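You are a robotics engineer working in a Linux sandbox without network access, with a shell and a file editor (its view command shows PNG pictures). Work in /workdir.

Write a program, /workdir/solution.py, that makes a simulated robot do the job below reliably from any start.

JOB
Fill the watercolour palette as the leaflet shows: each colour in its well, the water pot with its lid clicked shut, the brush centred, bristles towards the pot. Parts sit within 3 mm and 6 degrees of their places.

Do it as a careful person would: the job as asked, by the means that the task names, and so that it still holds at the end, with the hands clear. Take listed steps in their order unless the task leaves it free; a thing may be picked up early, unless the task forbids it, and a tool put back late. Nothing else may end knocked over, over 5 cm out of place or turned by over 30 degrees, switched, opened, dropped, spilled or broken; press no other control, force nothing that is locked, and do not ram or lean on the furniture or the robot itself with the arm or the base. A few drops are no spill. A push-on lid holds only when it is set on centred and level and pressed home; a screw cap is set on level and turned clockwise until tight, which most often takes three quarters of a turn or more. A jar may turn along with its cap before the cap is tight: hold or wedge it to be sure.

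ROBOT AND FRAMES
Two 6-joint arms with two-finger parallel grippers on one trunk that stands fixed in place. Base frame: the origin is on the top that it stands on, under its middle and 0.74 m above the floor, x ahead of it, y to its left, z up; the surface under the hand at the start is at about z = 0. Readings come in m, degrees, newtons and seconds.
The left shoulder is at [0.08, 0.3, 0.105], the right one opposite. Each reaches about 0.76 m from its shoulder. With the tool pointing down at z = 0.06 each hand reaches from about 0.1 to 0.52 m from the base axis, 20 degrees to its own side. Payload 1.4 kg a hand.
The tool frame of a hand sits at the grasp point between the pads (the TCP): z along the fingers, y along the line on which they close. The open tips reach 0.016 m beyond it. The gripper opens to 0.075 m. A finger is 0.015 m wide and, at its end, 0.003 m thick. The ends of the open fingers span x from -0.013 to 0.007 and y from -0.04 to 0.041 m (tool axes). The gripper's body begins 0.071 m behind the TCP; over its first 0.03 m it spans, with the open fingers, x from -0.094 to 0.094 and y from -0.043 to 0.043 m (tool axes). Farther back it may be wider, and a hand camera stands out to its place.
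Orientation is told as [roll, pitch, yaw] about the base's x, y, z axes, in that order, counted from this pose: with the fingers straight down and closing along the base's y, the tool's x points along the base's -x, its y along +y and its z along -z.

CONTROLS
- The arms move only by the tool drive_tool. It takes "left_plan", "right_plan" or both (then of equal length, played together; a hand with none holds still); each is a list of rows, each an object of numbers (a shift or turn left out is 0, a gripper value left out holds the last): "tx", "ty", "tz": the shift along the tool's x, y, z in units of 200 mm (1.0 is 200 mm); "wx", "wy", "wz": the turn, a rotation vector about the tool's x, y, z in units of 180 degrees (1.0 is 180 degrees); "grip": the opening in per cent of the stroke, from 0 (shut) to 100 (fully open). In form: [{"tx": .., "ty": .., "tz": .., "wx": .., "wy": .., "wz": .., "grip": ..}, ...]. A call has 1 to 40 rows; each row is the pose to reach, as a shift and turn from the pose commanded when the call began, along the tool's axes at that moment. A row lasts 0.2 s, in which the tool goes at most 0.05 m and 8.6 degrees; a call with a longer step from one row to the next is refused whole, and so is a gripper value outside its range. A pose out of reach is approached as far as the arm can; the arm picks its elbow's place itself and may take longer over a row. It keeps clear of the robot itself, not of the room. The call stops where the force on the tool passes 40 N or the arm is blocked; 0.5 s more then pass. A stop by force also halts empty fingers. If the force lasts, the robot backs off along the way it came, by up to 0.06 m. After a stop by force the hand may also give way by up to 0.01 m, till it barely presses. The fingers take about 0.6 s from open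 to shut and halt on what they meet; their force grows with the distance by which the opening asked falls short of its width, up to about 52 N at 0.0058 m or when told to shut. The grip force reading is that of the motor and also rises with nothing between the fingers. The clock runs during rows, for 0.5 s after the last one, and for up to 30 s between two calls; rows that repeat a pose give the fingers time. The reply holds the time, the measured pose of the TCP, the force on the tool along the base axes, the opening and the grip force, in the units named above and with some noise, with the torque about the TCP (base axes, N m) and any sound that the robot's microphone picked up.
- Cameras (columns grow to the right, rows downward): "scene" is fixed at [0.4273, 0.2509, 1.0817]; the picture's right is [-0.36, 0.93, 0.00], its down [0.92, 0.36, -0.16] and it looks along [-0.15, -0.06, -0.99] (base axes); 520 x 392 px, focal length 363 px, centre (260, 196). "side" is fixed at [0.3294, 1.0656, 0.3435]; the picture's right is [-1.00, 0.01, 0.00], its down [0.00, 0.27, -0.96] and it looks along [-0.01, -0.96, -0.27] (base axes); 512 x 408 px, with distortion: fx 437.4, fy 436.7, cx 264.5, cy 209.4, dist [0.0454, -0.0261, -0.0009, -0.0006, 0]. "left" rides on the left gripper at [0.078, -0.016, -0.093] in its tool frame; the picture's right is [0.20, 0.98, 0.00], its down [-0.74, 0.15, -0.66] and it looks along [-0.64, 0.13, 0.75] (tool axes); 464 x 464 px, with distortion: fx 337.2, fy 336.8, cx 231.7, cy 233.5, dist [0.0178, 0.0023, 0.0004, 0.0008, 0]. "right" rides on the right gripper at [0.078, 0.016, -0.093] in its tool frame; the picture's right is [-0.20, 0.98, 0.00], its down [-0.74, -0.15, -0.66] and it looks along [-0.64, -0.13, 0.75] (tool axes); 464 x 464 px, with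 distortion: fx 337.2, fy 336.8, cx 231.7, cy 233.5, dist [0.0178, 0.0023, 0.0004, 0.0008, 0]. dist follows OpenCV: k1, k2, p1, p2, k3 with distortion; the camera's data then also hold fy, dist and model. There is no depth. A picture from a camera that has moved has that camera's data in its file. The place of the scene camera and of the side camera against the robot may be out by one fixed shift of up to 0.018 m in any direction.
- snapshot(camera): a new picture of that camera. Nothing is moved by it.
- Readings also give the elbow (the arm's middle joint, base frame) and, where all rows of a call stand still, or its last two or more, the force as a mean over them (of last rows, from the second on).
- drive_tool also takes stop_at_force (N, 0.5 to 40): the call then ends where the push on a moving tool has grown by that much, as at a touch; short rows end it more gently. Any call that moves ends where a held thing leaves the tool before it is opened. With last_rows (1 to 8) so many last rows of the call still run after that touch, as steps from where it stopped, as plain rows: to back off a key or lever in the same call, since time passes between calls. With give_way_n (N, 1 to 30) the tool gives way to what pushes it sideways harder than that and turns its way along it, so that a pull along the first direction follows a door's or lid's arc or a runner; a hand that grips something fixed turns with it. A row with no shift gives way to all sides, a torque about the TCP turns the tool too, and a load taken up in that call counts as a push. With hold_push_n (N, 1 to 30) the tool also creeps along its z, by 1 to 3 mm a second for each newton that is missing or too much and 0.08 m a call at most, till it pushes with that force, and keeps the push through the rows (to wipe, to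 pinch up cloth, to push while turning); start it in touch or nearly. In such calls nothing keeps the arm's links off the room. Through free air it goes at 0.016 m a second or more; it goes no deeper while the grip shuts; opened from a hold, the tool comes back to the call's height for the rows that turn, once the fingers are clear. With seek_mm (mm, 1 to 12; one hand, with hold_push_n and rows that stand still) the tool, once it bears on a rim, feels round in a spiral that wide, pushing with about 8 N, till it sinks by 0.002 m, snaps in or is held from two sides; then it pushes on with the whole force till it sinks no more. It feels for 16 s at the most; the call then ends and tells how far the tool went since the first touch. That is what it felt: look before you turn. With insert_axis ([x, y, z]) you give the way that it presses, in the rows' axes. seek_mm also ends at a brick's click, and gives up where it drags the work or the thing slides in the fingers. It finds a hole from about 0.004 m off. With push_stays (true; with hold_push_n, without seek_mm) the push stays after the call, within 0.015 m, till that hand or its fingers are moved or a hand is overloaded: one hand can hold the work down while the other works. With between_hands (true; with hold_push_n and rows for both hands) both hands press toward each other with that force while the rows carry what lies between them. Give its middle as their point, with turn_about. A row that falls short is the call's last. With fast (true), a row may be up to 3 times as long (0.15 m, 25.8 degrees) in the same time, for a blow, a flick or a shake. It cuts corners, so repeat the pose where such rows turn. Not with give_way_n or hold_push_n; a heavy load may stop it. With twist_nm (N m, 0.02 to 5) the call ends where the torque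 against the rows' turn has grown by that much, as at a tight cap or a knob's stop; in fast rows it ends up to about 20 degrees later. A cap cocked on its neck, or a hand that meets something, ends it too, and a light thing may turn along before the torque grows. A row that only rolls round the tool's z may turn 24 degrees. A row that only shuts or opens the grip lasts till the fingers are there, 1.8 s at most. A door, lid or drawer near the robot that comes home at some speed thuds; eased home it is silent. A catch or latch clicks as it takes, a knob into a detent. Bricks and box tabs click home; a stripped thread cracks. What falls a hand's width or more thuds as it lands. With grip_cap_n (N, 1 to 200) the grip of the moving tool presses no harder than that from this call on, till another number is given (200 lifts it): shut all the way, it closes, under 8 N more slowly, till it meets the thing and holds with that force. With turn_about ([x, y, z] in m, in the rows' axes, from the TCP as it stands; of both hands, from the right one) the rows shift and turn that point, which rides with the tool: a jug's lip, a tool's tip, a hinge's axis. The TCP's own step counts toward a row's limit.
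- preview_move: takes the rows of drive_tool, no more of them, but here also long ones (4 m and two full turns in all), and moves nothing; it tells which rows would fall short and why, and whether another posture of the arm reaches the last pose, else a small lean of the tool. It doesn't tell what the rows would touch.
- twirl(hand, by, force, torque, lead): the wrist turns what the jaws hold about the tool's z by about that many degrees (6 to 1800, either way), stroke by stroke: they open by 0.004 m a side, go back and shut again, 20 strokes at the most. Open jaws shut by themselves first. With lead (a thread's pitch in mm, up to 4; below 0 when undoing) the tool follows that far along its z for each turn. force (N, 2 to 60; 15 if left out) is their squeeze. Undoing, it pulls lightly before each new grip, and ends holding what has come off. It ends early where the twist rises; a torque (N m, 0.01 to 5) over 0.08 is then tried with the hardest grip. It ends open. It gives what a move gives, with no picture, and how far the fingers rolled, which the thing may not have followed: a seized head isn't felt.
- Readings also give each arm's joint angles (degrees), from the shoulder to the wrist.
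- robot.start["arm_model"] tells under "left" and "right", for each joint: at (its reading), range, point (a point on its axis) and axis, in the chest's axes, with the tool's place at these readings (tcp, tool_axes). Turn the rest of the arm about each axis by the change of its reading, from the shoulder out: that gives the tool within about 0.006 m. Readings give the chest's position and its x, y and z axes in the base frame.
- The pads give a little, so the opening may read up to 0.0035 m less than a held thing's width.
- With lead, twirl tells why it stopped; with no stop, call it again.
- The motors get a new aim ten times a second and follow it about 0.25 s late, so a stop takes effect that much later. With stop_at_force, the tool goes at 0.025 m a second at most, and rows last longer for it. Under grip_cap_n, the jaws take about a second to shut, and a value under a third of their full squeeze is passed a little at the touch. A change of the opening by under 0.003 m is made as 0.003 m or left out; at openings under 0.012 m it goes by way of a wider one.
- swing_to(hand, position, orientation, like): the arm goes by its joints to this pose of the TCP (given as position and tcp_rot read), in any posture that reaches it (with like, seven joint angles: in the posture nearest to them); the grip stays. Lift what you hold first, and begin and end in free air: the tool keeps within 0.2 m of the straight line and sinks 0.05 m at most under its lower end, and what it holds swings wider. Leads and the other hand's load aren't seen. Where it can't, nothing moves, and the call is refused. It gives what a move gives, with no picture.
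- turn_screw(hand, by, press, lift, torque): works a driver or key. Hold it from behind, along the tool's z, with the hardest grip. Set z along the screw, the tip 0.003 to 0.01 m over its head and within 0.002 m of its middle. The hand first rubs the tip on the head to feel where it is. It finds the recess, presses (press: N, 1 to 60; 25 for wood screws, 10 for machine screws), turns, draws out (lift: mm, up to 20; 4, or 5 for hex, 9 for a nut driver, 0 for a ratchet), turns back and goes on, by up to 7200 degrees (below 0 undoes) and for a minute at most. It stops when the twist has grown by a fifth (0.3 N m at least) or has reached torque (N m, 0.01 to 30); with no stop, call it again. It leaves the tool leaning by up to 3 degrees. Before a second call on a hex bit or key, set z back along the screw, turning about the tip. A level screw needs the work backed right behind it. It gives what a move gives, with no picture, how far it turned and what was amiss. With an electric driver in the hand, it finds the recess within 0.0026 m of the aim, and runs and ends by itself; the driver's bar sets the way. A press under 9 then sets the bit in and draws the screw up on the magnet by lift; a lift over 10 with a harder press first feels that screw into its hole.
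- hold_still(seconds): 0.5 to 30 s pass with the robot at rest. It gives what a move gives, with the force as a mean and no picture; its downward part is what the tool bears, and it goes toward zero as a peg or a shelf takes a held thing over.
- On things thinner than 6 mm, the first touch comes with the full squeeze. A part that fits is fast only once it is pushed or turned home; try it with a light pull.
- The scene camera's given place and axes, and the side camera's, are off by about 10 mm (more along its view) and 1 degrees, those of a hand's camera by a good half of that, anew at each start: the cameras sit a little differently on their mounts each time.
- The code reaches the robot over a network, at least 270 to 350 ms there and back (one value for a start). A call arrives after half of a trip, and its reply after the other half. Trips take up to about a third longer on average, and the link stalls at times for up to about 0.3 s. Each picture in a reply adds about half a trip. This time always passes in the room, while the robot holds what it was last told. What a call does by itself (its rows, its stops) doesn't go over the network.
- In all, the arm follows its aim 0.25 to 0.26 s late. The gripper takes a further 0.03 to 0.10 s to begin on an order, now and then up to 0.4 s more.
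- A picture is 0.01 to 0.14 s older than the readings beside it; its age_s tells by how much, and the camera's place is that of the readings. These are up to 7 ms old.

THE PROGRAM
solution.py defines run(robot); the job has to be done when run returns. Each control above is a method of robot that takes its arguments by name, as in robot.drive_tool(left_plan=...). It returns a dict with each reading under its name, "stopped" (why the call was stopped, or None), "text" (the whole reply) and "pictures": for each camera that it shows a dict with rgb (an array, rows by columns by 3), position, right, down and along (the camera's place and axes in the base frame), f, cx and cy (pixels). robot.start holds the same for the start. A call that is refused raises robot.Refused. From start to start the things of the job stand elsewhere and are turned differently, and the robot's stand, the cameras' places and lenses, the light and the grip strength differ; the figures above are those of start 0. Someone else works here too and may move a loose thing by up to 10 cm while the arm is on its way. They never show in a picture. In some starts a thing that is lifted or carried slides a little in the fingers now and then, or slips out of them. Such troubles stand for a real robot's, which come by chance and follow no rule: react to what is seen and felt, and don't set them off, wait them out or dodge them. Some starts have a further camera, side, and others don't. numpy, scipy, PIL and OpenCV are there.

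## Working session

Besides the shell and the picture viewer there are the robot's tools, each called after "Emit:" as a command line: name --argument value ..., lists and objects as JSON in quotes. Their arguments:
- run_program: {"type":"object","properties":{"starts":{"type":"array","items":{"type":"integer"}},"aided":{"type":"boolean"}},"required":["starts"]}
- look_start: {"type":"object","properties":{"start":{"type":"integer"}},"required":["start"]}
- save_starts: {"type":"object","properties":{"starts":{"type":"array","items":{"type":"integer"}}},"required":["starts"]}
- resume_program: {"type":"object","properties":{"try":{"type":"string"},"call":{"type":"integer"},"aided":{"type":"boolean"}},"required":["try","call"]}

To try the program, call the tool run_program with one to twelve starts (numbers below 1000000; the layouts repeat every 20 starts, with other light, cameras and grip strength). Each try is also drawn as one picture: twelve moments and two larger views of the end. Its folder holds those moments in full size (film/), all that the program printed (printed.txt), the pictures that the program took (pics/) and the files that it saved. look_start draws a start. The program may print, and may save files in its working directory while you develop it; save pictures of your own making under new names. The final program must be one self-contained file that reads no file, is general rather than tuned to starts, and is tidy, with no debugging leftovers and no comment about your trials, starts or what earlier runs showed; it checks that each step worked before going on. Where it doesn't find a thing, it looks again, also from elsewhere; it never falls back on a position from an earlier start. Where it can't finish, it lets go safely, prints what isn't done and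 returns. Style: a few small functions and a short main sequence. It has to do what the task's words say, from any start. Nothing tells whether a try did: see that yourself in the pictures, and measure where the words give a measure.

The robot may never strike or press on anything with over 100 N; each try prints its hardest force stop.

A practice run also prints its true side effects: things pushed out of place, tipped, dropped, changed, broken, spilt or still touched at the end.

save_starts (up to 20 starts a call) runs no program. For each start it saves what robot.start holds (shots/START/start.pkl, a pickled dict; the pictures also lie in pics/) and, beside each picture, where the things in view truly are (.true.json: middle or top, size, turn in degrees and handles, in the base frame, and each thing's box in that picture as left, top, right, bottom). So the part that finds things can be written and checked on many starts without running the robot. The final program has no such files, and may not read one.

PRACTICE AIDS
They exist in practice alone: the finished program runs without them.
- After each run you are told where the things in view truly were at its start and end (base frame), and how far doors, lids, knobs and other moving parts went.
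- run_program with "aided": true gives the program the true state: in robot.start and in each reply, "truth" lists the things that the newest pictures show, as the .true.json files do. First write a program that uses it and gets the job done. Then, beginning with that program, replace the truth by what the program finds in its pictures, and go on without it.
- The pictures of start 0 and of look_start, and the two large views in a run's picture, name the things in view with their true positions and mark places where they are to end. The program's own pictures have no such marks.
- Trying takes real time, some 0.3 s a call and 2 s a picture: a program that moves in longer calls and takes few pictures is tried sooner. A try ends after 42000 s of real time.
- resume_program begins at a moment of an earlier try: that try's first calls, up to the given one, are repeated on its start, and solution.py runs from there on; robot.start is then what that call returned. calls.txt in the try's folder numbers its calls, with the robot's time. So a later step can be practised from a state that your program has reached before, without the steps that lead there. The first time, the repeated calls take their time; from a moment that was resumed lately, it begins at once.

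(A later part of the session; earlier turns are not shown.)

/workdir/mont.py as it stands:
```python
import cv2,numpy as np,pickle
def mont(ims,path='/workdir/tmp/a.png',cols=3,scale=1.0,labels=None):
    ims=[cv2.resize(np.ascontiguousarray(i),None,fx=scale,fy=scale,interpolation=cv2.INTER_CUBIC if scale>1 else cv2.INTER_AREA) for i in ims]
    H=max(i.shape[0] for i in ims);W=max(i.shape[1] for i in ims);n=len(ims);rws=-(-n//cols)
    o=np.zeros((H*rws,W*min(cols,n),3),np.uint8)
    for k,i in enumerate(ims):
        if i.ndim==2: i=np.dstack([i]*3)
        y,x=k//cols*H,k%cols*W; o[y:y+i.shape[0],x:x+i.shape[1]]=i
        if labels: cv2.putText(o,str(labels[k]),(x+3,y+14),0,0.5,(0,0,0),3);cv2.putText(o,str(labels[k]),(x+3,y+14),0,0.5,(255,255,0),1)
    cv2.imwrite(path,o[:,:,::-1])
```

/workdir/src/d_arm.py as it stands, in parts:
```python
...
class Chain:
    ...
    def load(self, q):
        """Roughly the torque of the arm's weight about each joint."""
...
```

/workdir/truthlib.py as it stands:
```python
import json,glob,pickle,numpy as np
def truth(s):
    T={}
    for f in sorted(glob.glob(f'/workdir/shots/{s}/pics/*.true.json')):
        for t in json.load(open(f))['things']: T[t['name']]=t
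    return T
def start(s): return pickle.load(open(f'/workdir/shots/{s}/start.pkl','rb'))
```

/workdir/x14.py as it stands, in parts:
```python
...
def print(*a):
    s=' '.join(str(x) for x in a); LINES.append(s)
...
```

Emit:
run_program --starts '[110,61,5,106]' --aided true

```text
start 110: the program ran to its end; ended at 1183 s after 535 calls; force stops 0; side effects: none; picture: runs/032_start110/film.png
truly, at the start (base frame, m): beech palette middle [0.375, 0.163, 0.028], turned -135.0 degrees; white watercolour pan middle [0.136, -0.065, 0.012], turned -135.0 degrees; yellow watercolour pan middle [0.648, 0.298, 0.016], turned 178.0 degrees; orange watercolour pan middle [0.184, -0.006, 0.016], turned -105.0 degrees; red watercolour pan middle [0.466, 0.303, 0.016], turned 122.0 degrees; pink watercolour pan middle [0.476, 0.38, 0.016], turned 70.0 degrees; purple watercolour pan middle [0.198, 0.1, 0.016], turned -162.0 degrees; blue watercolour pan middle [0.376, 0.462, 0.007], turned 11.0 degrees; green watercolour pan middle [0.124, 0.027, 0.016], turned 114.0 degrees; brown watercolour pan middle [0.624, 0.398, 0.007], turned 50.0 degrees; black watercolour pan middle [0.539, 0.28, 0.016], turned -8.0 degrees; steel water pot middle [0.286, -0.018, 0.027], turned -135.0 degrees; wash brush middle [0.288, 0.247, 0.022], turned -135.0 degrees; teal pot lid middle [0.278, -0.105, 0.013], turned 72.0 degrees; watercolour palette leaflet middle [0.56, 0.021, 0.133], turned -135.0 degrees
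truly, at the end (base frame, m): beech palette middle [0.374, 0.162, 0.028], turned -135.0 degrees; white watercolour pan middle [0.475, 0.199, 0.03], turned -135.0 degrees; yellow watercolour pan middle [0.449, 0.173, 0.03], turned -135.0 degrees; orange watercolour pan middle [0.424, 0.149, 0.03], turned -135.0 degrees; red watercolour pan middle [0.469, 0.304, 0.016], turned 120.0 degrees; pink watercolour pan middle [0.373, 0.097, 0.03], turned 45.0 degrees; purple watercolour pan middle [0.198, 0.1, 0.016], turned -162.0 degrees; blue watercolour pan middle [0.41, 0.213, 0.03], turned -135.0 degrees; green watercolour pan middle [0.124, 0.027, 0.016], turned 114.0 degrees; brown watercolour pan middle [0.624, 0.398, 0.007], turned 50.0 degrees; black watercolour pan middle [0.333, 0.136, 0.03], turned -135.0 degrees; steel water pot middle [0.286, -0.018, 0.027], turned -135.0 degrees; wash brush middle [0.288, 0.247, 0.022], turned -136.0 degrees; teal pot lid middle [0.279, -0.105, 0.013], turned 72.0 degrees; watercolour board middle [0.361, 0.177, 0.009], turned -135.0 degrees; watercolour palette leaflet middle [0.56, 0.021, 0.133], turned -135.0 degrees
--- dropped pink pan tilt 17 off [ -8.  12. -20.] t 217.7 look 30
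== done True 303.2 (array([ 0.6,  0.3, -0. ]), 0, 0.0)
--- dropped white pan tilt 0 off [-178. -367.  -40.] t 358.0 look 50
== done True 493.1 (array([ 0.3,  0.3, -0. ]), 0, 0.0)
--- dropped orange pan tilt 0 off [ -4.  -4. -52.] t 532.3 look 76
== done True 597.6 (array([-1. ,  0.3, -0. ]), 0, 0.0)
--- dropped yellow pan tilt 90 off [ -2.   3. -42.] t 639.5 look 93
== done True 929.6 (array([-0.3,  0.3, -0. ]), 0, 0.0)
--- dropped blue pan tilt 0 off [  9.  -6. -15.] t 969.5 look 133
== done True 1032.6 (array([-0.3,  1.1, -0. ]), 0, 0.0)
--- dropped black pan tilt 90 off [-20.  48. -48.] t 1068.2 look 151
== done True 1182.0 (array([-0.1,  0.4, -0. ]), 0, 0.0)

start 61: the program ran to its end; ended at 942 s after 419 calls; force stops 0; side effects: none; picture: runs/032_start61/film.png
truly, at the start (base frame, m): beech palette middle [0.393, 0.166, 0.028], turned -135.0 degrees; white watercolour pan middle [0.227, 0.028, 0.016], turned 139.0 degrees; yellow watercolour pan middle [0.604, 0.285, 0.016], turned 119.0 degrees; orange watercolour pan middle [0.185, -0.042, 0.016], turned -156.0 degrees; red watercolour pan middle [0.624, 0.357, 0.016], turned -60.0 degrees; pink watercolour pan middle [0.523, 0.454, 0.016], turned 114.0 degrees; purple watercolour pan middle [0.089, 0.169, 0.007], turned 45.0 degrees; blue watercolour pan middle [0.392, 0.393, 0.014], turned -3.0 degrees; green watercolour pan middle [0.119, 0.007, 0.016], turned -69.0 degrees; brown watercolour pan middle [0.587, 0.391, 0.016], turned 147.0 degrees; black watercolour pan middle [0.473, 0.1, 0.016], turned 94.0 degrees; steel water pot middle [0.304, -0.039, 0.027], turned -120.0 degrees; wash brush middle [0.307, 0.251, 0.022], turned -135.0 degrees; teal pot lid middle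 [0.263, -0.1, 0.015], turned -137.0 degrees; watercolour board middle [0.379, 0.18, 0.009], turned -135.0 degrees; watercolour palette leaflet middle [0.56, -0.009, 0.133], turned -134.0 degrees
truly, at the end (base frame, m): beech palette middle [0.393, 0.166, 0.028], turned -135.0 degrees; white watercolour pan middle [0.493, 0.203, 0.03], turned -136.0 degrees; yellow watercolour pan middle [0.467, 0.177, 0.03], turned 45.0 degrees; orange watercolour pan middle [0.441, 0.152, 0.03], turned -135.0 degrees; red watercolour pan middle [0.624, 0.357, 0.016], turned -60.0 degrees; pink watercolour pan middle [0.391, 0.102, 0.03], turned -135.0 degrees; purple watercolour pan middle [0.089, 0.169, 0.007], turned 45.0 degrees; blue watercolour pan middle [0.428, 0.217, 0.03], turned -135.0 degrees; green watercolour pan middle [0.119, 0.007, 0.016], turned -69.0 degrees; brown watercolour pan middle [0.587, 0.392, 0.016], turned 147.0 degrees; black watercolour pan middle [0.352, 0.14, 0.03], turned 45.0 degrees; steel water pot middle [0.304, -0.039, 0.027], turned -120.0 degrees; wash brush middle [0.308, 0.25, 0.022], turned -134.0 degrees; teal pot lid middle [0.263, -0.1, 0.015], turned -137.0 degrees; watercolour board middle [0.379, 0.18, 0.009], turned -135.0 degrees; watercolour palette leaflet middle [0.56, -0.009, 0.133], turned -134.0 degrees
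--- dropped pink pan tilt 0 off [ 20.   7. -43.] t 220.8 look 33
== done True 284.6 (array([-0.1, -0.5, -0. ]), 0, 0.0)
== done True 456.9 (array([-0.4, -0.5, -0. ]), 0, -1.0)
== done True 567.4 (array([-0.2, -0.5, -0. ]), 0, 0.0)
--- dropped yellow pan tilt 0 off [ 5.  2. -7.] t 606.0 look 100
== done True 667.7 (array([ 0.4, -0.5, -0. ]), 0, 0.0)
--- dropped blue pan tilt 90 off [ 16.   8. -55.] t 702.9 look 118
== done True 845.0 (array([-0.3, -0.3, -0. ]), 0, 0.0)
--- dropped black pan tilt 0 off [ 16.   4. -38.] t 875.8 look 142
== done True 941.1 (array([-0.1,  0.4, -0. ]), 0, 0.0)

start 5: the program ran to its end; ended at 1746 s after 997 calls; force stops 0; side effects: none; picture: runs/032_start5/film.png
truly, at the start (base frame, m): beech palette middle [0.375, 0.163, 0.028], turned -135.0 degrees; white watercolour pan middle [0.223, 0.046, 0.016], turned -135.0 degrees; yellow watercolour pan middle [0.678, 0.283, 0.011], turned -33.0 degrees; orange watercolour pan middle [0.178, -0.028, 0.016], turned -122.0 degrees; red watercolour pan middle [0.618, 0.318, 0.016], turned 57.0 degrees; pink watercolour pan middle [0.518, 0.488, 0.013], turned 107.0 degrees; purple watercolour pan middle [0.179, 0.08, 0.016], turned 148.0 degrees; blue watercolour pan middle [0.298, 0.428, 0.007], turned -89.0 degrees; green watercolour pan middle [0.146, 0.143, 0.016], turned -76.0 degrees; brown watercolour pan middle [0.482, 0.281, 0.016], turned 154.0 degrees; black watercolour pan middle [0.487, 0.12, 0.016], turned 157.0 degrees; steel water pot middle [0.314, -0.045, 0.027], turned 44.0 degrees; wash brush middle [0.288, 0.247, 0.022], turned -135.0 degrees; teal pot lid middle [0.244, -0.097, 0.015], turned 156.0 degrees; watercolour board middle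 [0.361, 0.177, 0.009], turned -135.0 degrees; watercolour palette leaflet middle [0.518, -0.04, 0.133], turned -134.0 degrees
truly, at the end (base frame, m): beech palette middle [0.374, 0.162, 0.028], turned -135.0 degrees; white watercolour pan middle [0.474, 0.199, 0.03], turned -135.0 degrees; yellow watercolour pan middle [0.449, 0.174, 0.03], turned 45.0 degrees; orange watercolour pan middle [0.424, 0.148, 0.03], turned -135.0 degrees; red watercolour pan middle [0.398, 0.123, 0.03], turned 45.0 degrees; pink watercolour pan middle [0.374, 0.098, 0.03], turned -135.0 degrees; purple watercolour pan middle [0.179, 0.08, 0.016], turned 148.0 degrees; blue watercolour pan middle [0.298, 0.428, 0.007], turned -89.0 degrees; green watercolour pan middle [0.384, 0.187, 0.03], turned -135.0 degrees; brown watercolour pan middle [0.481, 0.281, 0.016], turned 154.0 degrees; black watercolour pan middle [0.487, 0.119, 0.016], turned 157.0 degrees; steel water pot middle [0.314, -0.045, 0.027], turned 43.0 degrees; wash brush middle [0.288, 0.247, 0.022], turned -135.0 degrees; teal pot lid middle [0.244, -0.097, 0.015], turned 156.0 degrees; watercolour board middle [0.361, 0.177, 0.009], turned -135.0 degrees; watercolour palette leaflet middle [0.518, -0.04, 0.133], turned -134.0 degrees
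--- dropped pink pan tilt 14 off [-16.  -3. -15.] t 168.6 look 26
== done True 235.8 (array([-0.1,  1. , -0. ]), 0, 0.0)
--- dropped white pan tilt 90 off [-22. -76. -58.] t 270.2 look 44
== done True 401.7 (array([ 0.3,  0.3, -0. ]), 0, 0.0)
--- dropped orange pan tilt 180 off [-77. -44. -43.] t 435.8 look 70
== done True 670.8 (array([ 0.5,  0.3, -0. ]), 0, 0.0)
--- dropped yellow pan tilt 180 off [ 18.   3. -36.] t 722.7 look 105
== done True 953.0 (array([ 0.4, -0.5, -0. ]), 0, 0.0)
--- dropped red pan tilt 180 off [ 16.   2. -52.] t 996.9 look 138
== done True 1467.4 (array([-0.2,  0.3, -0. ]), 0, 0.0)
--- dropped green pan tilt 180 off [-23. -14. -33.] t 1503.5 look 194
== done True 1744.9 (array([-0.2,  0.4, -0. ]), 0, 0.0)

start 106: the program ran to its end; ended at 887 s after 370 calls; force stops 0; side effects: none; picture: runs/032_start106/film.png
truly, at the start (base frame, m): beech palette middle [0.375, 0.163, 0.028], turned -135.0 degrees; white watercolour pan middle [0.243, -0.153, 0.012], turned -101.0 degrees; yellow watercolour pan middle [0.696, 0.295, 0.007], turned -41.0 degrees; orange watercolour pan middle [0.166, -0.011, 0.016], turned -135.0 degrees; red watercolour pan middle [0.579, 0.326, 0.016], turned -36.0 degrees; pink watercolour pan middle [0.282, 0.452, 0.007], turned 105.0 degrees; purple watercolour pan middle [0.151, 0.142, 0.016], turned 161.0 degrees; blue watercolour pan middle [0.538, 0.467, 0.012], turned -128.0 degrees; green watercolour pan middle [0.122, 0.086, 0.016], turned 6.0 degrees; brown watercolour pan middle [0.635, 0.37, 0.013], turned -99.0 degrees; black watercolour pan middle [0.59, 0.258, 0.016], turned -66.0 degrees; steel water pot middle [0.254, -0.011, 0.027], turned 151.0 degrees; wash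 brush middle [0.288, 0.247, 0.022], turned -135.0 degrees; teal pot lid middle [0.181, -0.118, 0.012], turned -108.0 degrees; watercolour palette leaflet middle [0.552, 0.009, 0.133], turned -136.0 degrees
truly, at the end (base frame, m): beech palette middle [0.375, 0.163, 0.028], turned -135.0 degrees; white watercolour pan middle [0.475, 0.199, 0.03], turned -135.0 degrees; yellow watercolour pan middle [0.45, 0.174, 0.03], turned -135.0 degrees; orange watercolour pan middle [0.424, 0.149, 0.03], turned 45.0 degrees; red watercolour pan middle [0.579, 0.326, 0.016], turned -36.0 degrees; pink watercolour pan middle [0.373, 0.099, 0.03], turned 45.0 degrees; purple watercolour pan middle [0.151, 0.142, 0.016], turned 161.0 degrees; blue watercolour pan middle [0.41, 0.214, 0.03], turned -136.0 degrees; green watercolour pan middle [0.122, 0.086, 0.016], turned 6.0 degrees; brown watercolour pan middle [0.359, 0.163, 0.03], turned 45.0 degrees; black watercolour pan middle [0.59, 0.258, 0.016], turned -66.0 degrees; steel water pot middle [0.254, -0.011, 0.027], turned 151.0 degrees; wash brush middle [0.289, 0.246, 0.023], turned -132.0 degrees; teal pot lid middle [0.181, -0.119, 0.012], turned -108.0 degrees; watercolour board middle [0.361, 0.177, 0.009], turned -135.0 degrees; watercolour palette leaflet middle [0.552, 0.009, 0.133], turned -136.0 degrees
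--- dropped pink pan tilt 0 off [  5. -14. -62.] t 163.3 look 24
== done True 230.7 (array([-0.8,  0.3, -0. ]), 0, 0.0)
--- dropped white pan tilt 0 off [  1.  -6. -47.] t 266.5 look 41
== done True 343.6 (array([ 0.3,  0.3, -0. ]), 0, 0.0)
--- dropped orange pan tilt 21 off [-6.  4. -9.] t 384.4 look 60
== done True 468.3 (array([-0.2, -0.5, -0. ]), 0, 0.0)
--- dropped yellow pan tilt 16 off [-16.   3. -47.] t 517.9 look 78
== done True 649.7 (array([-1. , -0.5, -0. ]), 0, 0.0)
--- dropped blue pan tilt 0 off [-23. -17. -28.] t 692.2 look 105
== done True 763.4 (array([-1., -1., -0.]), 0, 0.0)
--- dropped brown pan tilt 16 off [  2.  20. -31.] t 809.5 look 124
== done True 886.8 (array([-0.2, -0.3, -0. ]), 0, 0.0)
```

```bash
cd /workdir; for s in 110 61 5 106; do echo "=== $s"; grep -v '^   \|^palette\|^board\|^leaflet\|^calib\|^offsets\|^way in\|^home' runs/032_start$s/log.txt | cut -c1-130 | sed 's/np.float64//g' | grep -v "^stock {'white pan': .*'yellow" ; done | head -230
```

```text
=== 110
take pink pan 0.6 (0, 0, (0, 0), 0, 20)
--- dropped pink pan tilt 17 off [ -8.  12. -20.] t 217.7 look 30
stock {'pink pan': 7.9}
take pink pan 5.0 (0, 0, (0, 0), 0, 20)
groove 0.81 [30.4 30. ]
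== done True 303.2 (array([ 0.6,  0.3, -0. ]), 0, 0.0)
take white pan 22.8 (3, 40, (10, 0), 0, 20)
travel: stopped in row 13 (left hand): the held thing left the tool; the commanded pose is now the measured one
--- dropped white pan tilt 0 off [-178. -367.  -40.] t 358.0 look 50
stock {'white pan': 6.9}
attempt: the white pan is not where it was
stock {'white pan': 6.2}
take white pan 0.5 (0, 0, (0, 0), 0, 20)
groove 0.81 [16.  48.2 51.6]
== done True 493.1 (array([ 0.3,  0.3, -0. ]), 0, 0.0)
take orange pan 0.9 (0, 0, (0, 0), 0, 20)
--- dropped orange pan tilt 0 off [ -4.  -4. -52.] t 532.3 look 76
stock {'orange pan': 7.0}
take orange pan 2.1 (1, 0, (0, 0), 0, 20)
groove 0.81 [36.4 48.2]
== done True 597.6 (array([-1. ,  0.3, -0. ]), 0, 0.0)
take yellow pan 19.3 (1, -30, (0, 0), 0, 20)
--- dropped yellow pan tilt 90 off [ -2.   3. -42.] t 639.5 look 93
stock {'yellow pan': 4.0}
take yellow pan 32.0 (2, -50, (0, 0), 0, 20)
stock {'yellow pan': 7.4}
take yellow pan 74.0 (1, -45, (0, 0), 0, 20)
stock {'yellow pan': 5.2}
take yellow pan 43.1 (2, 15, (0, 0), 0, 20)
groove -0.34 [0 0]
stock {'yellow pan': 5.3}
take yellow pan 1.1 (0, 0, (0, 0), 0, 20)
groove 0.81 [43.1 51.4]
== done True 929.6 (array([-0.3,  0.3, -0. ]), 0, 0.0)
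take blue pan 1.3 (2, 0, (0, 0), 0, 20)
--- dropped blue pan tilt 0 off [  9.  -6. -15.] t 969.5 look 133
stock {'blue pan': 6.4}
take blue pan 0.9 (0, 0, (0, 0), 0, 20)
groove 0.81 [20.1 21.7 17.7]
== done True 1032.6 (array([-0.3,  1.1, -0. ]), 0, 0.0)
take black pan 1.5 (2, 0, (0, 0), 0, 20)
--- dropped black pan tilt 90 off [-20.  48. -48.] t 1068.2 look 151
stock {'black pan': 5.2}
take black pan 26.7 (0, -45, (0, 0), 0, 20)
stock {'black pan': 3.2}
take black pan 1.0 (0, 0, (0, 0), 0, 20)
groove 0.81 [ 8.8 10.9]
== done True 1182.0 (array([-0.1,  0.4, -0. ]), 0, 0.0)
=== 61
take pink pan 2.8 (0, -10, (0, 0), 0, 20)
--- dropped pink pan tilt 0 off [ 20.   7. -43.] t 220.8 look 33
stock {'pink pan': 5.2}
take pink pan 1.0 (0, 0, (0, 0), 0, 20)
groove 0.83 [29.2 31.5 35.3]
== done True 284.6 (array([-0.1, -0.5, -0. ]), 0, 0.0)
take white pan 4.3 (3, 0, (0, 0), 0, 20)
drop: the white pan is not where it was
stock {'white pan': 5.8}
take white pan 4.3 (3, 0, (0, 0), 0, 20)
attempt: the white pan is not where it was
stock {'white pan': 5.1}
take white pan 1.2 (2, 0, (0, 0), 0, 20)
attempt: the white pan does not sit in its place
take white pan 5.4 (2, 0, (0, 0), 0, 20)
== done True 456.9 (array([-0.4, -0.5, -0. ]), 0, -1.0)
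drop: the orange pan is not where it was
stock {'orange pan': 6.7}
take orange pan 0.5 (0, 0, (0, 0), 0, 20)
== done True 567.4 (array([-0.2, -0.5, -0. ]), 0, 0.0)
take yellow pan 9.2 (0, -25, (0, 0), 0, 20)
--- dropped yellow pan tilt 0 off [ 5.  2. -7.] t 606.0 look 100
stock {'yellow pan': 5.6}
take yellow pan 0.5 (0, 0, (0, 0), 0, 20)
groove 0.83 [37.7 32.8]
== done True 667.7 (array([ 0.4, -0.5, -0. ]), 0, 0.0)
take blue pan 1.0 (0, 0, (0, 0), 0, 20)
--- dropped blue pan tilt 90 off [ 16.   8. -55.] t 702.9 look 118
stock {'blue pan': 3.0}
take blue pan 42.6 (0, 15, (0, 0), 0, 20)
groove -0.29 [0 0]
stock {'blue pan': 4.8}
take blue pan 0.6 (2, 0, (0, 0), 0, 20)
groove 0.83 [43.2 43.8]
== done True 845.0 (array([-0.3, -0.3, -0. ]), 0, 0.0)
take black pan 4.5 (2, -10, (0, 0), 0, 14)
--- dropped black pan tilt 0 off [ 16.   4. -38.] t 875.8 look 142
stock {'black pan': 4.6}
take black pan 2.9 (0, -10, (0, 0), 0, 20)
groove 0.72 [12.5 13.1 13. ]
== done True 941.1 (array([-0.1,  0.4, -0. ]), 0, 0.0)
=== 5
take pink pan 38.2 (0, -30, (0, 0), 0, 20)
--- dropped pink pan tilt 14 off [-16.  -3. -15.] t 168.6 look 26
stock {'pink pan': 5.3}
take pink pan 6.4 (0, -10, (0, 0), 0, 20)
groove 0.68 [39.9 41.6]
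== done True 235.8 (array([-0.1,  1. , -0. ]), 0, 0.0)
take white pan 0.6 (0, 0, (0, 0), 0, 20)
--- dropped white pan tilt 90 off [-22. -76. -58.] t 270.2 look 44
stock {'white pan': 6.6}
take white pan 40.2 (2, -50, (0, 0), 3, 9)
stock {'white pan': 4.0}
take white pan 0.9 (0, 0, (0, 0), 0, 20)
groove 0.79 [22.5 34.8 30.9]
== done True 401.7 (array([ 0.3,  0.3, -0. ]), 0, 0.0)
take orange pan 0.7 (0, 0, (0, 0), 0, 20)
--- dropped orange pan tilt 180 off [-77. -44. -43.] t 435.8 look 70
stock {'orange pan': 7.9}
take orange pan 73.2 (3, -35, (0, 0), 0, 20)
stock {'orange pan': 4.2}
take orange pan 42.6 (2, 5, (0, 0), 0, 20)
groove -0.5 [2. 0. 1.]
stock {'orange pan': 4.7}
take orange pan 1.0 (0, 0, (0, 0), 0, 20)
groove 0.79 [30.8 39.3 39.1]
== done True 670.8 (array([ 0.5,  0.3, -0. ]), 0, 0.0)
take yellow pan 52.2 (1, -65, (-10, 0), 0, 20)
--- dropped yellow pan tilt 180 off [ 18.   3. -36.] t 722.7 look 105
stock {'yellow pan': 5.5}
take yellow pan 77.4 (2, -45, (0, 0), 0, 20)
stock {'yellow pan': 4.1}
take yellow pan 43.2 (0, 25, (0, 0), 0, 20)
groove -0.2 [0.2 0.8 0.5]
stock {'yellow pan': 4.4}
take yellow pan 0.5 (0, 0, (0, 0), 0, 20)
groove 0.79 [49.4 46.8]
== done True 953.0 (array([ 0.4, -0.5, -0. ]), 0, 0.0)
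take red pan 20.7 (3, 25, (0, 0), 0, 20)
--- dropped red pan tilt 180 off [ 16.   2. -52.] t 996.9 look 138
stock {'red pan': 5.9}
attempt: the red pan is not where it was
stock {'red pan': 5.8}
take red pan 97.9 (2, -5, (0, 0), 3, 20)
groove -0.76 []
stock {'red pan': 3.6}
take red pan 72.8 (3, 35, (0, 0), 0, 20)
groove -0.98 [0 0]
stock {'red pan': 1.5}
take red pan 57.3 (3, 0, (0, 0), 0, 20)
attempt: things lie otherwise than they seemed
take red pan 55.9 (1, 0, (0, 0), 0, 20)
groove -0.14 [0.9 0.2 0.1]
stock {'red pan': 6.2}
take red pan 35.2 (2, -45, (0, 0), 3, 20)
stock {'red pan': 4.4}
take red pan 2.6 (1, 0, (0, 0), 0, 20)
groove 0.79 [43.5 35.2]
attempt: the red pan did not go in
== done True 1467.4 (array([-0.2,  0.3, -0. ]), 0, 0.0)
take green pan 2.1 (3, 0, (0, 0), 0, 20)
--- dropped green pan tilt 180 off [-23. -14. -33.] t 1503.5 look 194
stock {'green pan': 5.8}
take green pan 73.9 (1, -35, (0, 0), 0, 20)
stock {'green pan': 5.9}
take green pan 42.9 (2, 25, (0, 0), 0, 20)
groove -0.2 [0.2 0. ]
stock {'green pan': 4.8}
take green pan 2.2 (0, -5, (0, 0), 0, 20)
groove 0.73 [25.4 29.6 31.8]
== done True 1744.9 (array([-0.2,  0.4, -0. ]), 0, 0.0)
=== 106
take pink pan 0.5 (0, 0, (0, 0), 0, 20)
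--- dropped pink pan tilt 0 off [  5. -14. -62.] t 163.3 look 24
stock {'pink pan': 5.6}
take pink pan 3.9 (1, 0, (0, 0), 0, 20)
groove 0.81 [29.5 30.3 28.5]
== done True 230.7 (array([-0.8,  0.3, -0. ]), 0, 0.0)
take white pan 11.8 (0, -20, (0, 10), 0, 20)
--- dropped white pan tilt 0 off [  1.  -6. -47.] t 266.5 look 41
stock {'white pan': 4.5}
take white pan 4.0 (0, -10, (0, 0), 0, 20)
groove 0.69 [20.1 24.7]
== done True 343.6 (array([ 0.3,  0.3, -0. ]), 0, 0.0)
take orange pan 0.6 (0, 0, (0, 0), 0, 20)
--- dropped orange pan tilt 21 off [-6.  4. -9.] t 384.4 look 60
stock {'orange pan': 6.8}
take orange pan 2.0 (3, 0, (0, 0), 0, 20)
groove 0.81 [35.8 35.1]
attempt: the orange pan did not go in
== done True 468.3 (array([-0.2, -0.5, -0. ]), 0, 0.0)
take yellow pan 59.7 (3, -45, (-10, 0), 0, 20)
--- dropped yellow pan tilt 16 off [-16.   3. -47.] t 517.9 look 78
stock {'yellow pan': 6.7}
take yellow pan 6.2 (2, 0, (0, -10), 0, 20)
groove 0.77 [37.9 40.4 40.4]
attempt: the yellow pan did not go in
attempt: the yellow pan did not go in
== done True 649.7 (array([-1. , -0.5, -0. ]), 0, 0.0)
take blue pan 44.5 (1, -45, (10, 0), 0, 20)
--- dropped blue pan tilt 0 off [-23. -17. -28.] t 692.2 look 105
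stock {'blue pan': 5.1}
take blue pan 6.0 (3, -15, (0, 0), 0, 20)
groove 0.64 [20.9 23.9 23.7]
== done True 763.4 (array([-1., -1., -0.]), 0, 0.0)
take brown pan 43.4 (0, -45, (0, 0), 0, 20)
--- dropped brown pan tilt 16 off [  2.  20. -31.] t 809.5 look 124
stock {'brown pan': 7.0}
take brown pan 9.1 (0, -10, (0, 0), 0, 20)
groove 0.7 [15.5 12.6]
== done True 886.8 (array([-0.2, -0.3, -0. ]), 0, 0.0)
```

```bash
cd /workdir; awk '/== done True 284.6/{f=1} f{print} /== done True 567.4/{exit}' runs/032_start61/log.txt | cut -c1-170 | sed 's/np.float64//g'; echo; awk '/--- dropped white/{f=1} f{print} /^take white pan 0.5/{exit}' runs/032_start110/log.txt | cut -c1-170; cat v.py | head -40
```

```text
== done True 284.6 (array([-0.1, -0.5, -0. ]), 0, 0.0)
   #45 sees white pan 0.76 [-0.3  0.3  0.4 -0.4  0.1 -0.2]  
   mismatch 0.1
take white pan 4.3 (3, 0, (0, 0), 0, 20)
   #46 sees white pan 0.21 [-0.  -0.9  1.9 -2.3 -2.9  1.1]  
   mismatch 0.3
drop: the white pan is not where it was
palette 0.8276304422165573
board 0.801463691581525
leaflet 0.9358745507837667
stock {'white pan': 5.8}
   #48 sees white pan 0.78 [-0.5 -0.8 -0.7  0.1  1.5  0.1]  
   mismatch 0.1
take white pan 4.3 (3, 0, (0, 0), 0, 20)
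   #49 sees white pan 0.17 [-0.8  0.   0.5 -6.8 -0.4 -0.9]  
   mismatch 0.1
attempt: the white pan is not where it was
palette 0.826257753279054
board 0.7954691197563311
leaflet 0.9376822894210938
stock {'white pan': 5.1}
   #51 sees white pan 0.54 [-1.5 -0.8  0.9 -0.7 -3.9 -0.2]  
   mismatch 0.1
take white pan 1.2 (2, 0, (0, 0), 0, 20)
   #52 sees white pan 0.48 [ 0.2  0.2 -0.7 -1.  -1.1  0.3]  
   mismatch 0.1
   #53 sees white pan 0.69 [ 0.1 -0.6 -0.5 -1.4 -0.   0.5]  
   mismatch 0.2
   #54 sees white pan 0.68 [ 0.1  0.3 -0.4 -1.   0.4  0.3]  
   mismatch 0.2
   #55 sees white pan 0.67 [ 0.  -0.  -0.1 -1.   0.2 -0.1]  
   mismatch 0.3
   #56 check_held white pan 0.55 [ 0.   1.  -1.1 -7.5 -0.4  0.1]  
way in 0.2
   #57 check_held white pan 0.61 [ 0.1  0.6 -1.5  1.6 -0.   0.2] in palette [ 0.  -1.9 29.5]
   #57 check_palette palette 0.84 [-1.3 -1.3 -0.2  0.1 -0.   0.2]  
   #58 check_held white pan 0.62 [ 0.  -0.   0.1 -0.3 -0.  -0.1] in palette [-2.1 -2.9 12.2]
   #58 check_palette palette 0.78 [ 0.8  0.5  0.4 -0.  -0.1 -0.2]  
   #59 check_held white pan 0.59 [ 0.  -0.1  0.   0.1 -0.2 -0.2] in palette [-2.4 -2.4 16.8]
   #59 check_palette palette 0.81 [ 0.1 -0.1 -0.1 -0.  -0.1 -0. ]  
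   #60 check_held white pan 0.61 [ 0.   0.1 -0.1  0.2 -0.1 -0.1] in palette [-2.6 -2.7 14.2]
   #60 check_palette palette 0.80 [-0.3 -0.2  0.2  0.  -0.   0. ]  
   height 3.4
   #61 check_palette palette 0.80 [-0.3  0.1 -0.6  0.2  0.   0.1]  
   #61 sees white pan 0.49 [0.3 3.6 6.5 5.8 4.9 1.4] in palette [0.3 3.6 6.5]
   mismatch 0.1
home? white pan [0.3 3.6 6.5 5.8 4.9 1.4]
   #62 check_palette palette 0.81 [ 0.4 -0.5  0.5 -0.2  0.1  0.1]  
   #62 sees white pan 0.81 [-0.2  5.6  3.3 10.2 -0.   0.3] in palette [-0.2  5.6  3.3]
   mismatch 0.1
home? white pan [-0.2  5.6  3.3 10.2 -0.   0.3]
attempt: the white pan does not sit in its place
   #64 sees white pan 0.77 [ 0.8  0.4  0.7  0.5 -1.5 -0. ] in palette [0.6 5.9 4.1]
   mismatch 0.1
take white pan 5.4 (2, 0, (0, 0), 0, 20)
   #65 sees white pan 0.51 [ 1.8  0.3 -0.  -1.7 -2.  -0.5] in palette [2.3 6.1 4.2]
   mismatch 0.1
   #66 sees white pan 0.69 [-0.7 -0.5  0.4 -1.1  0.8  0.4] in palette [1.6 5.6 4.5]
   mismatch 0.2
   #67 sees white pan 0.69 [-0.5  0.5 -0.9  4.   2.8 -0.2] in palette [1.2 6.2 3.7]
   mismatch 1.1
   #68 sees white pan 0.65 [-0.3 -0.1 -0.  -2.2 -0.3  0.3] in palette [0.9 6.2 3.6]
   mismatch 0.3
   #69 check_held white pan 0.56 [ 0.1 -0.1 -0.3 -4.9 -0.7  0.1] in palette [ 1.1  2.4 22. ]
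way in 1.7
   #70 check_held white pan 0.60 [ 0.1 -0.2  0.3 -0.7  0.1 -0.1] in palette [ 1.4 -0.6 29.5]
   #70 check_palette palette 0.79 [ 0.1  0.7 -1.1  0.3 -0.1 -0. ]  
   #71 check_held white pan 0.60 [ 0.  -0.1  0.2 -0.4 -0.   0. ] in palette [ 0.5  1.5 16.2]
   #71 check_palette palette 0.78 [ 0.8  0.5  0.1  0.   0.1 -0.1]  
   #72 check_held white pan 0.59 [ 0.  -0.1  0.1 -0.2  0.   0. ] in palette [ 1.1 -0.2 14.3]
   #72 check_palette palette 0.76 [ 0.6 -0.   0.1 -0.   0.  -0. ]  
   #73 check_held white pan 0.61 [-0.   0.  -0.  -0.   0.1  0.1] in palette [ 0.9  0.6 12.5]
   #73 check_palette palette 0.77 [-0.5  0.1  0.1 -0.  -0.  -0. ]  
   height 1.9
   #74 check_palette palette 0.79 [-1.3 -1.   0.1  0.  -0.   0.1]  
   #74 sees white pan 0.46 [-0.2 -1.2  2.7 -3.6  1.6  0.3] in palette [-0.2 -1.2  2.7]
   mismatch 0.1
home? white pan [-0.2 -1.2  2.7 -0.4  0.1  0.2]
== done True 456.9 (array([-0.4, -0.5, -0. ]), 0, -1.0)
   #76 sees orange pan 0.43 [ -9.3 -10.3   4.4  -1.2  15.3  -0.1]  
   mismatch 3.9
drop: the orange pan is not where it was
palette 0.7828533120300126
board 0.805010561187243
leaflet 0.9358197464917781
stock {'orange pan': 6.7}
   #83 sees orange pan 0.62 [ 1.8  0.8  0.7 -0.3 -1.   0.4]  
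   mismatch 1.8
take orange pan 0.5 (0, 0, (0, 0), 0, 20)
   #84 sees orange pan 0.70 [-0.5 -0.7 -0.9 -1.4  1.3 -0.6]  
   mismatch 1.3
   #85 sees orange pan 0.74 [-0.6  0.   0.1 -1.3  1.   0.2]  
   mismatch 0.3
   #86 sees orange pan 0.73 [-0.1  0.1 -0.1 -1.3  0.4  0.5]  
   mismatch 0.5
   #87 check_held orange pan 0.61 [-0.1 -1.  -0.4 -1.1  0.4  0.7]  
way in 0.2
   #88 check_held orange pan 0.78 [-0.1  0.1 -1.3 -2.   0.1 -0.5] in palette [ 0.7  0.2 28.1]
   #88 check_palette palette 0.70 [-1.5 -1.   0.6  0.1  0.2  0.2]  
   #89 check_held orange pan 0.77 [-0.  -0.  -0.1  0.1  0.1 -0.2] in palette [-2.5  1.7 14.3]
   #89 check_palette palette 0.70 [ 0.6  0.3 -0.3  0.1  0.  -0.1]  
   #90 check_held orange pan 0.78 [-0.   0.   0.  -0.  -0.  -0.1] in palette [-2.2 -0.3 13.8]
   #90 check_palette palette 0.70 [-0.2 -0.3  0.5 -0.  -0.  -0. ]  
   #91 check_held orange pan 0.76 [ 0.  -0.  -0.1  0.   0.   0. ] in palette [-2.   1.3 13.4]
   #91 check_palette palette 0.71 [ 0.5  0.4 -0.4 -0.   0.  -0.1]  
   height 0.7
   #92 check_palette palette 0.66 [ 0.9 -0.   0.2 -0.1 -0.2 -0.1]  
   #92 sees orange pan 0.75 [ 0.5 -0.7  1.2  0.   0.4 -0. ] in palette [ 0.5 -0.7  1.2]
   mismatch 1.0
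home? orange pan [ 0.5 -0.7  1.2 -0.2  0.  -0. ]
== done True 567.4 (array([-0.2, -0.5, -0. ]), 0, 0.0)

--- dropped white pan tilt 0 off [-178. -367.  -40.] t 358.0 look 50
palette 0.7878095232808386
board 0.8415174599503743
leaflet 0.8619128373522611
stock {'white pan': 6.9}
   #55 sees white pan 0.28 [-0.9 -0.2 -0.2 -2.1  0.   0.3]  
   mismatch 1.4
attempt: the white pan is not where it was
palette 0.7861262516575491
board 0.8424714330720974
leaflet 0.8687005358711837
stock {'white pan': 6.2}
   #60 sees white pan 0.73 [ 0.5  1.   2.  -0.7 -1.   0.2]  
   mismatch 0.1
take white pan 0.5 (0, 0, (0, 0), 0, 20)
import sys,glob,pickle,cv2,numpy as np
from mont import mont
def load(run): return pickle.load(open(glob.glob(f'/workdir/runs/{run}/log.pkl')[0],'rb'))
def show(run,idx,cols=4,scale=0.8,crop=None):
    L=load(run); L=L['looks'] if isinstance(L,dict) else L; ims=[];lab=[]
    for i in idx:
        l=L[i]; im=cv2.imdecode(l['jpg'],1); k=max(scale,1); im=cv2.resize(im,None,fx=k,fy=k,interpolation=cv2.INTER_CUBIC)
        for f,col in zip(l['fits'],[(0,255,0),(0,0,255),(255,0,255),(0,255,255)]*30):
            for u in (f['px']+0.5)*k-0.5: cv2.circle(im,tuple((u*16).round().astype(int)),13,col,-1,cv2.LINE_AA,4)
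        if crop: im=im[int(crop[1]*k):int(crop[3]*k),int(crop[0]*k):int(crop[2]*k)]
        ims.append(im); lab.append(f"{i} {l['tag']} "+' '.join(f"{f['name'][:4]} {f['score']:.2f}" for f in l['fits'][:3]))
    mont(ims,cols=cols,labels=lab,scale=min(scale,1))
if __name__=='__main__':
    a=sys.argv; idx=eval('np.r_['+a[2]+']'); show(a[1],idx,int(a[3]) if len(a)>3 else 4,float(a[4]) if len(a)>4 else 0.8,eval(a[5]) if len(a)>5 else None)
```

```bash
cd /workdir; python3 v.py 032_start61 45,46,48,49,51,52,75,76 4 0.85; cp tmp/a.png tmp/b.png; python3 v.py 032_start110 51:61 5 0.7
```

```text
(no output)
```

View /workdir/tmp/b.png

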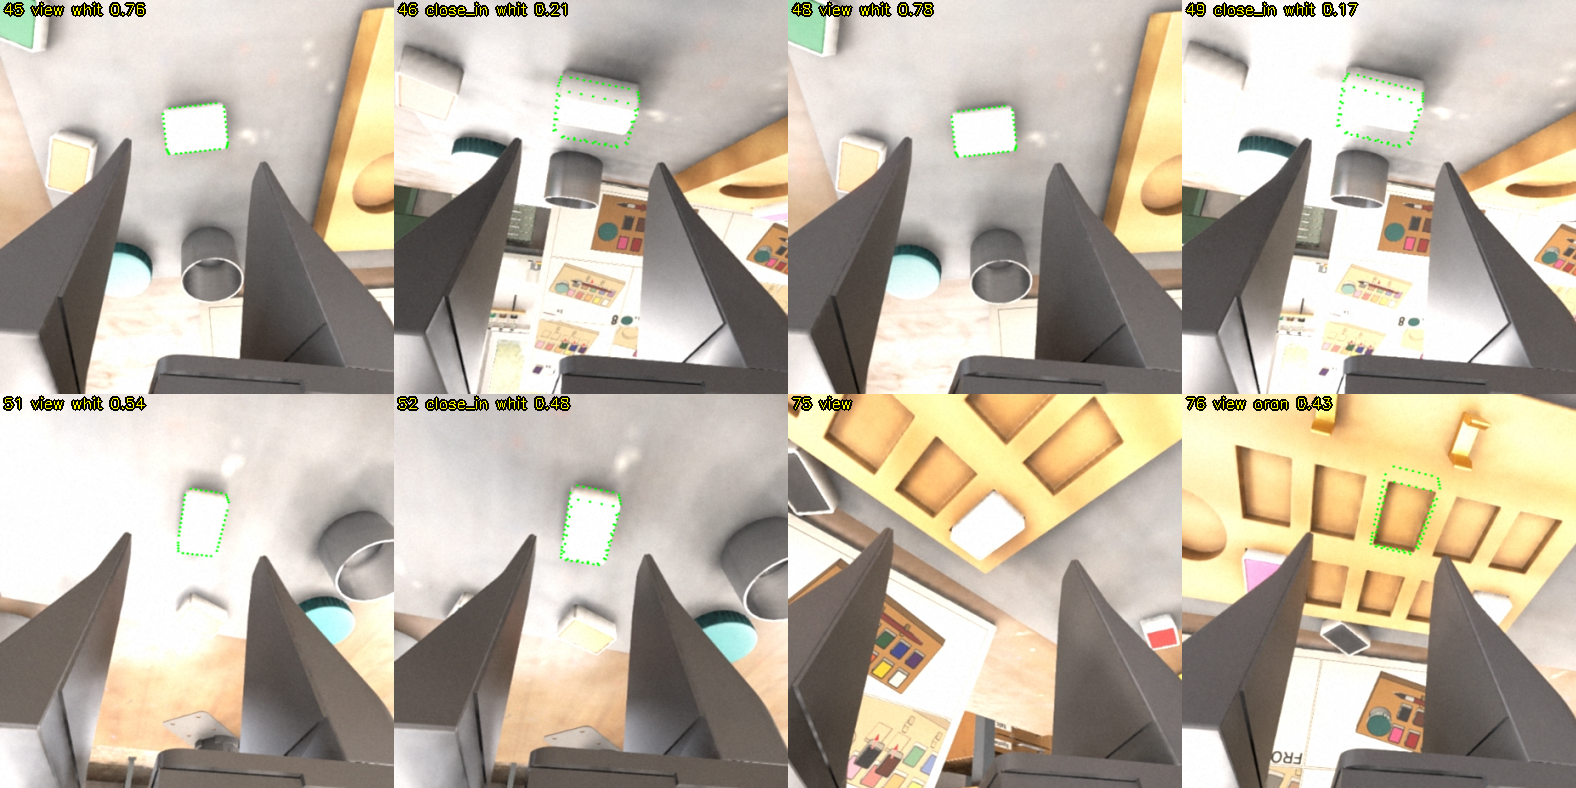

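View /workdir/tmp/a.png

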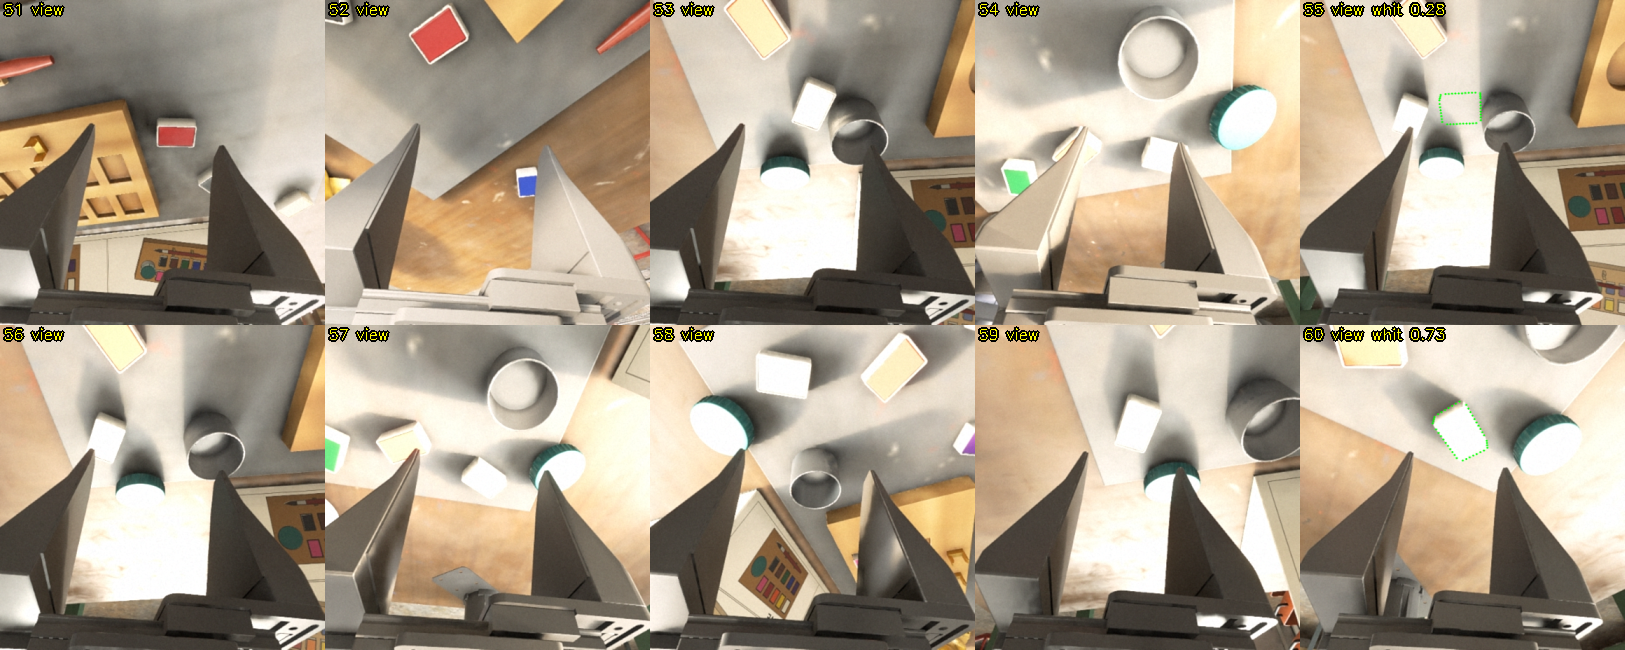

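```bash
cd /workdir; cat > t86.py <<'EOF'
from lib import *
L=load('032_start61')['looks']
f=L[76]['fits'][0]; print(f['before'][:3,3]*1000,f['before'][2,:3]); f=L[45]['fits'][0]; print(f['before'][:3,3]*1000,f['T'][:3,3]*1000,f['before'][2,:3]); f=L[55]['fits'][0]; print(f['T'][:3,3]*1000,f['T'][2,:3])
EOF
python3 t86.py; grep -m1 '^stock' runs/032_start61/log.txt;  for s in 110 5 106; do grep -m1 '^stock' runs/032_start$s/log.txt; done; grep -m1 '^stock' runs/031_start61/log.txt runs/026_start61/log.txt
```

```text
[391.21 180.93  39.81] [ 0.21 -0.05  0.98]
[223.75  27.14  19.78] [223.57  26.93  20.29] [-0.61  0.01  0.8 ]
[224.78  27.29  19.72] [-0.   -0.02  1.  ]
stock {'white pan': 6.1, 'yellow pan': 7.1, 'orange pan': 8.8, 'red pan': 4.0, 'pink pan': 4.5, 'purple pan': 5.5, 'blue pan': 4.2, 'green pan': 6.3, 'brown pan': 5.0, 'black pan': 3.9, 'water pot': 4.5, 'lid': 7.4, 'brush': 4.2}
stock {'white pan': 6.1, 'yellow pan': 7.8, 'orange pan': 7.8, 'red pan': 3.4, 'pink pan': 4.3, 'purple pan': 5.6, 'blue pan': 2.4, 'green pan': 7.4, 'brown pan': 7.5, 'black pan': 2.9, 'water pot': 7.4, 'lid': 10.0, 'brush': 6.3}
stock {'white pan': 3.6, 'yellow pan': 7.5, 'orange pan': 3.4, 'red pan': 3.0, 'pink pan': 4.7, 'purple pan': 4.1, 'blue pan': 3.7, 'green pan': 3.9, 'brown pan': 4.1, 'black pan': 3.1, 'water pot': 4.4, 'lid': 4.3, 'brush': 5.1}
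stock {'white pan': 6.4, 'yellow pan': 4.9, 'orange pan': 4.4, 'red pan': 4.0, 'pink pan': 4.5, 'purple pan': 4.0, 'blue pan': 7.6, 'green pan': 6.3, 'brown pan': 5.1, 'black pan': 4.0, 'water pot': 4.3, 'lid': 6.7, 'brush': 4.6}
runs/031_start61/log.txt:stock {'white pan': 8.0, 'yellow pan': 8.6, 'orange pan': 8.7, 'red pan': 4.1, 'pink pan': 5.2, 'purple pan': 7.3, 'blue pan': 3.9, 'green pan': 5.7, 'brown pan': 5.0, 'black pan': 3.8, 'water pot': 4.8, 'lid': 7.7, 'brush': 4.3}
runs/026_start61/log.txt:stock {'white pan': 6.6, 'yellow pan': 7.6, 'orange pan': 6.4, 'red pan': 4.5, 'pink pan': 5.3, 'purple pan': 6.8, 'blue pan': 4.2, 'green pan': 6.6, 'brown pan': 5.4, 'black pan': 4.2, 'water pot': 4.7, 'lid': 6.0, 'brush': 4.4}
```

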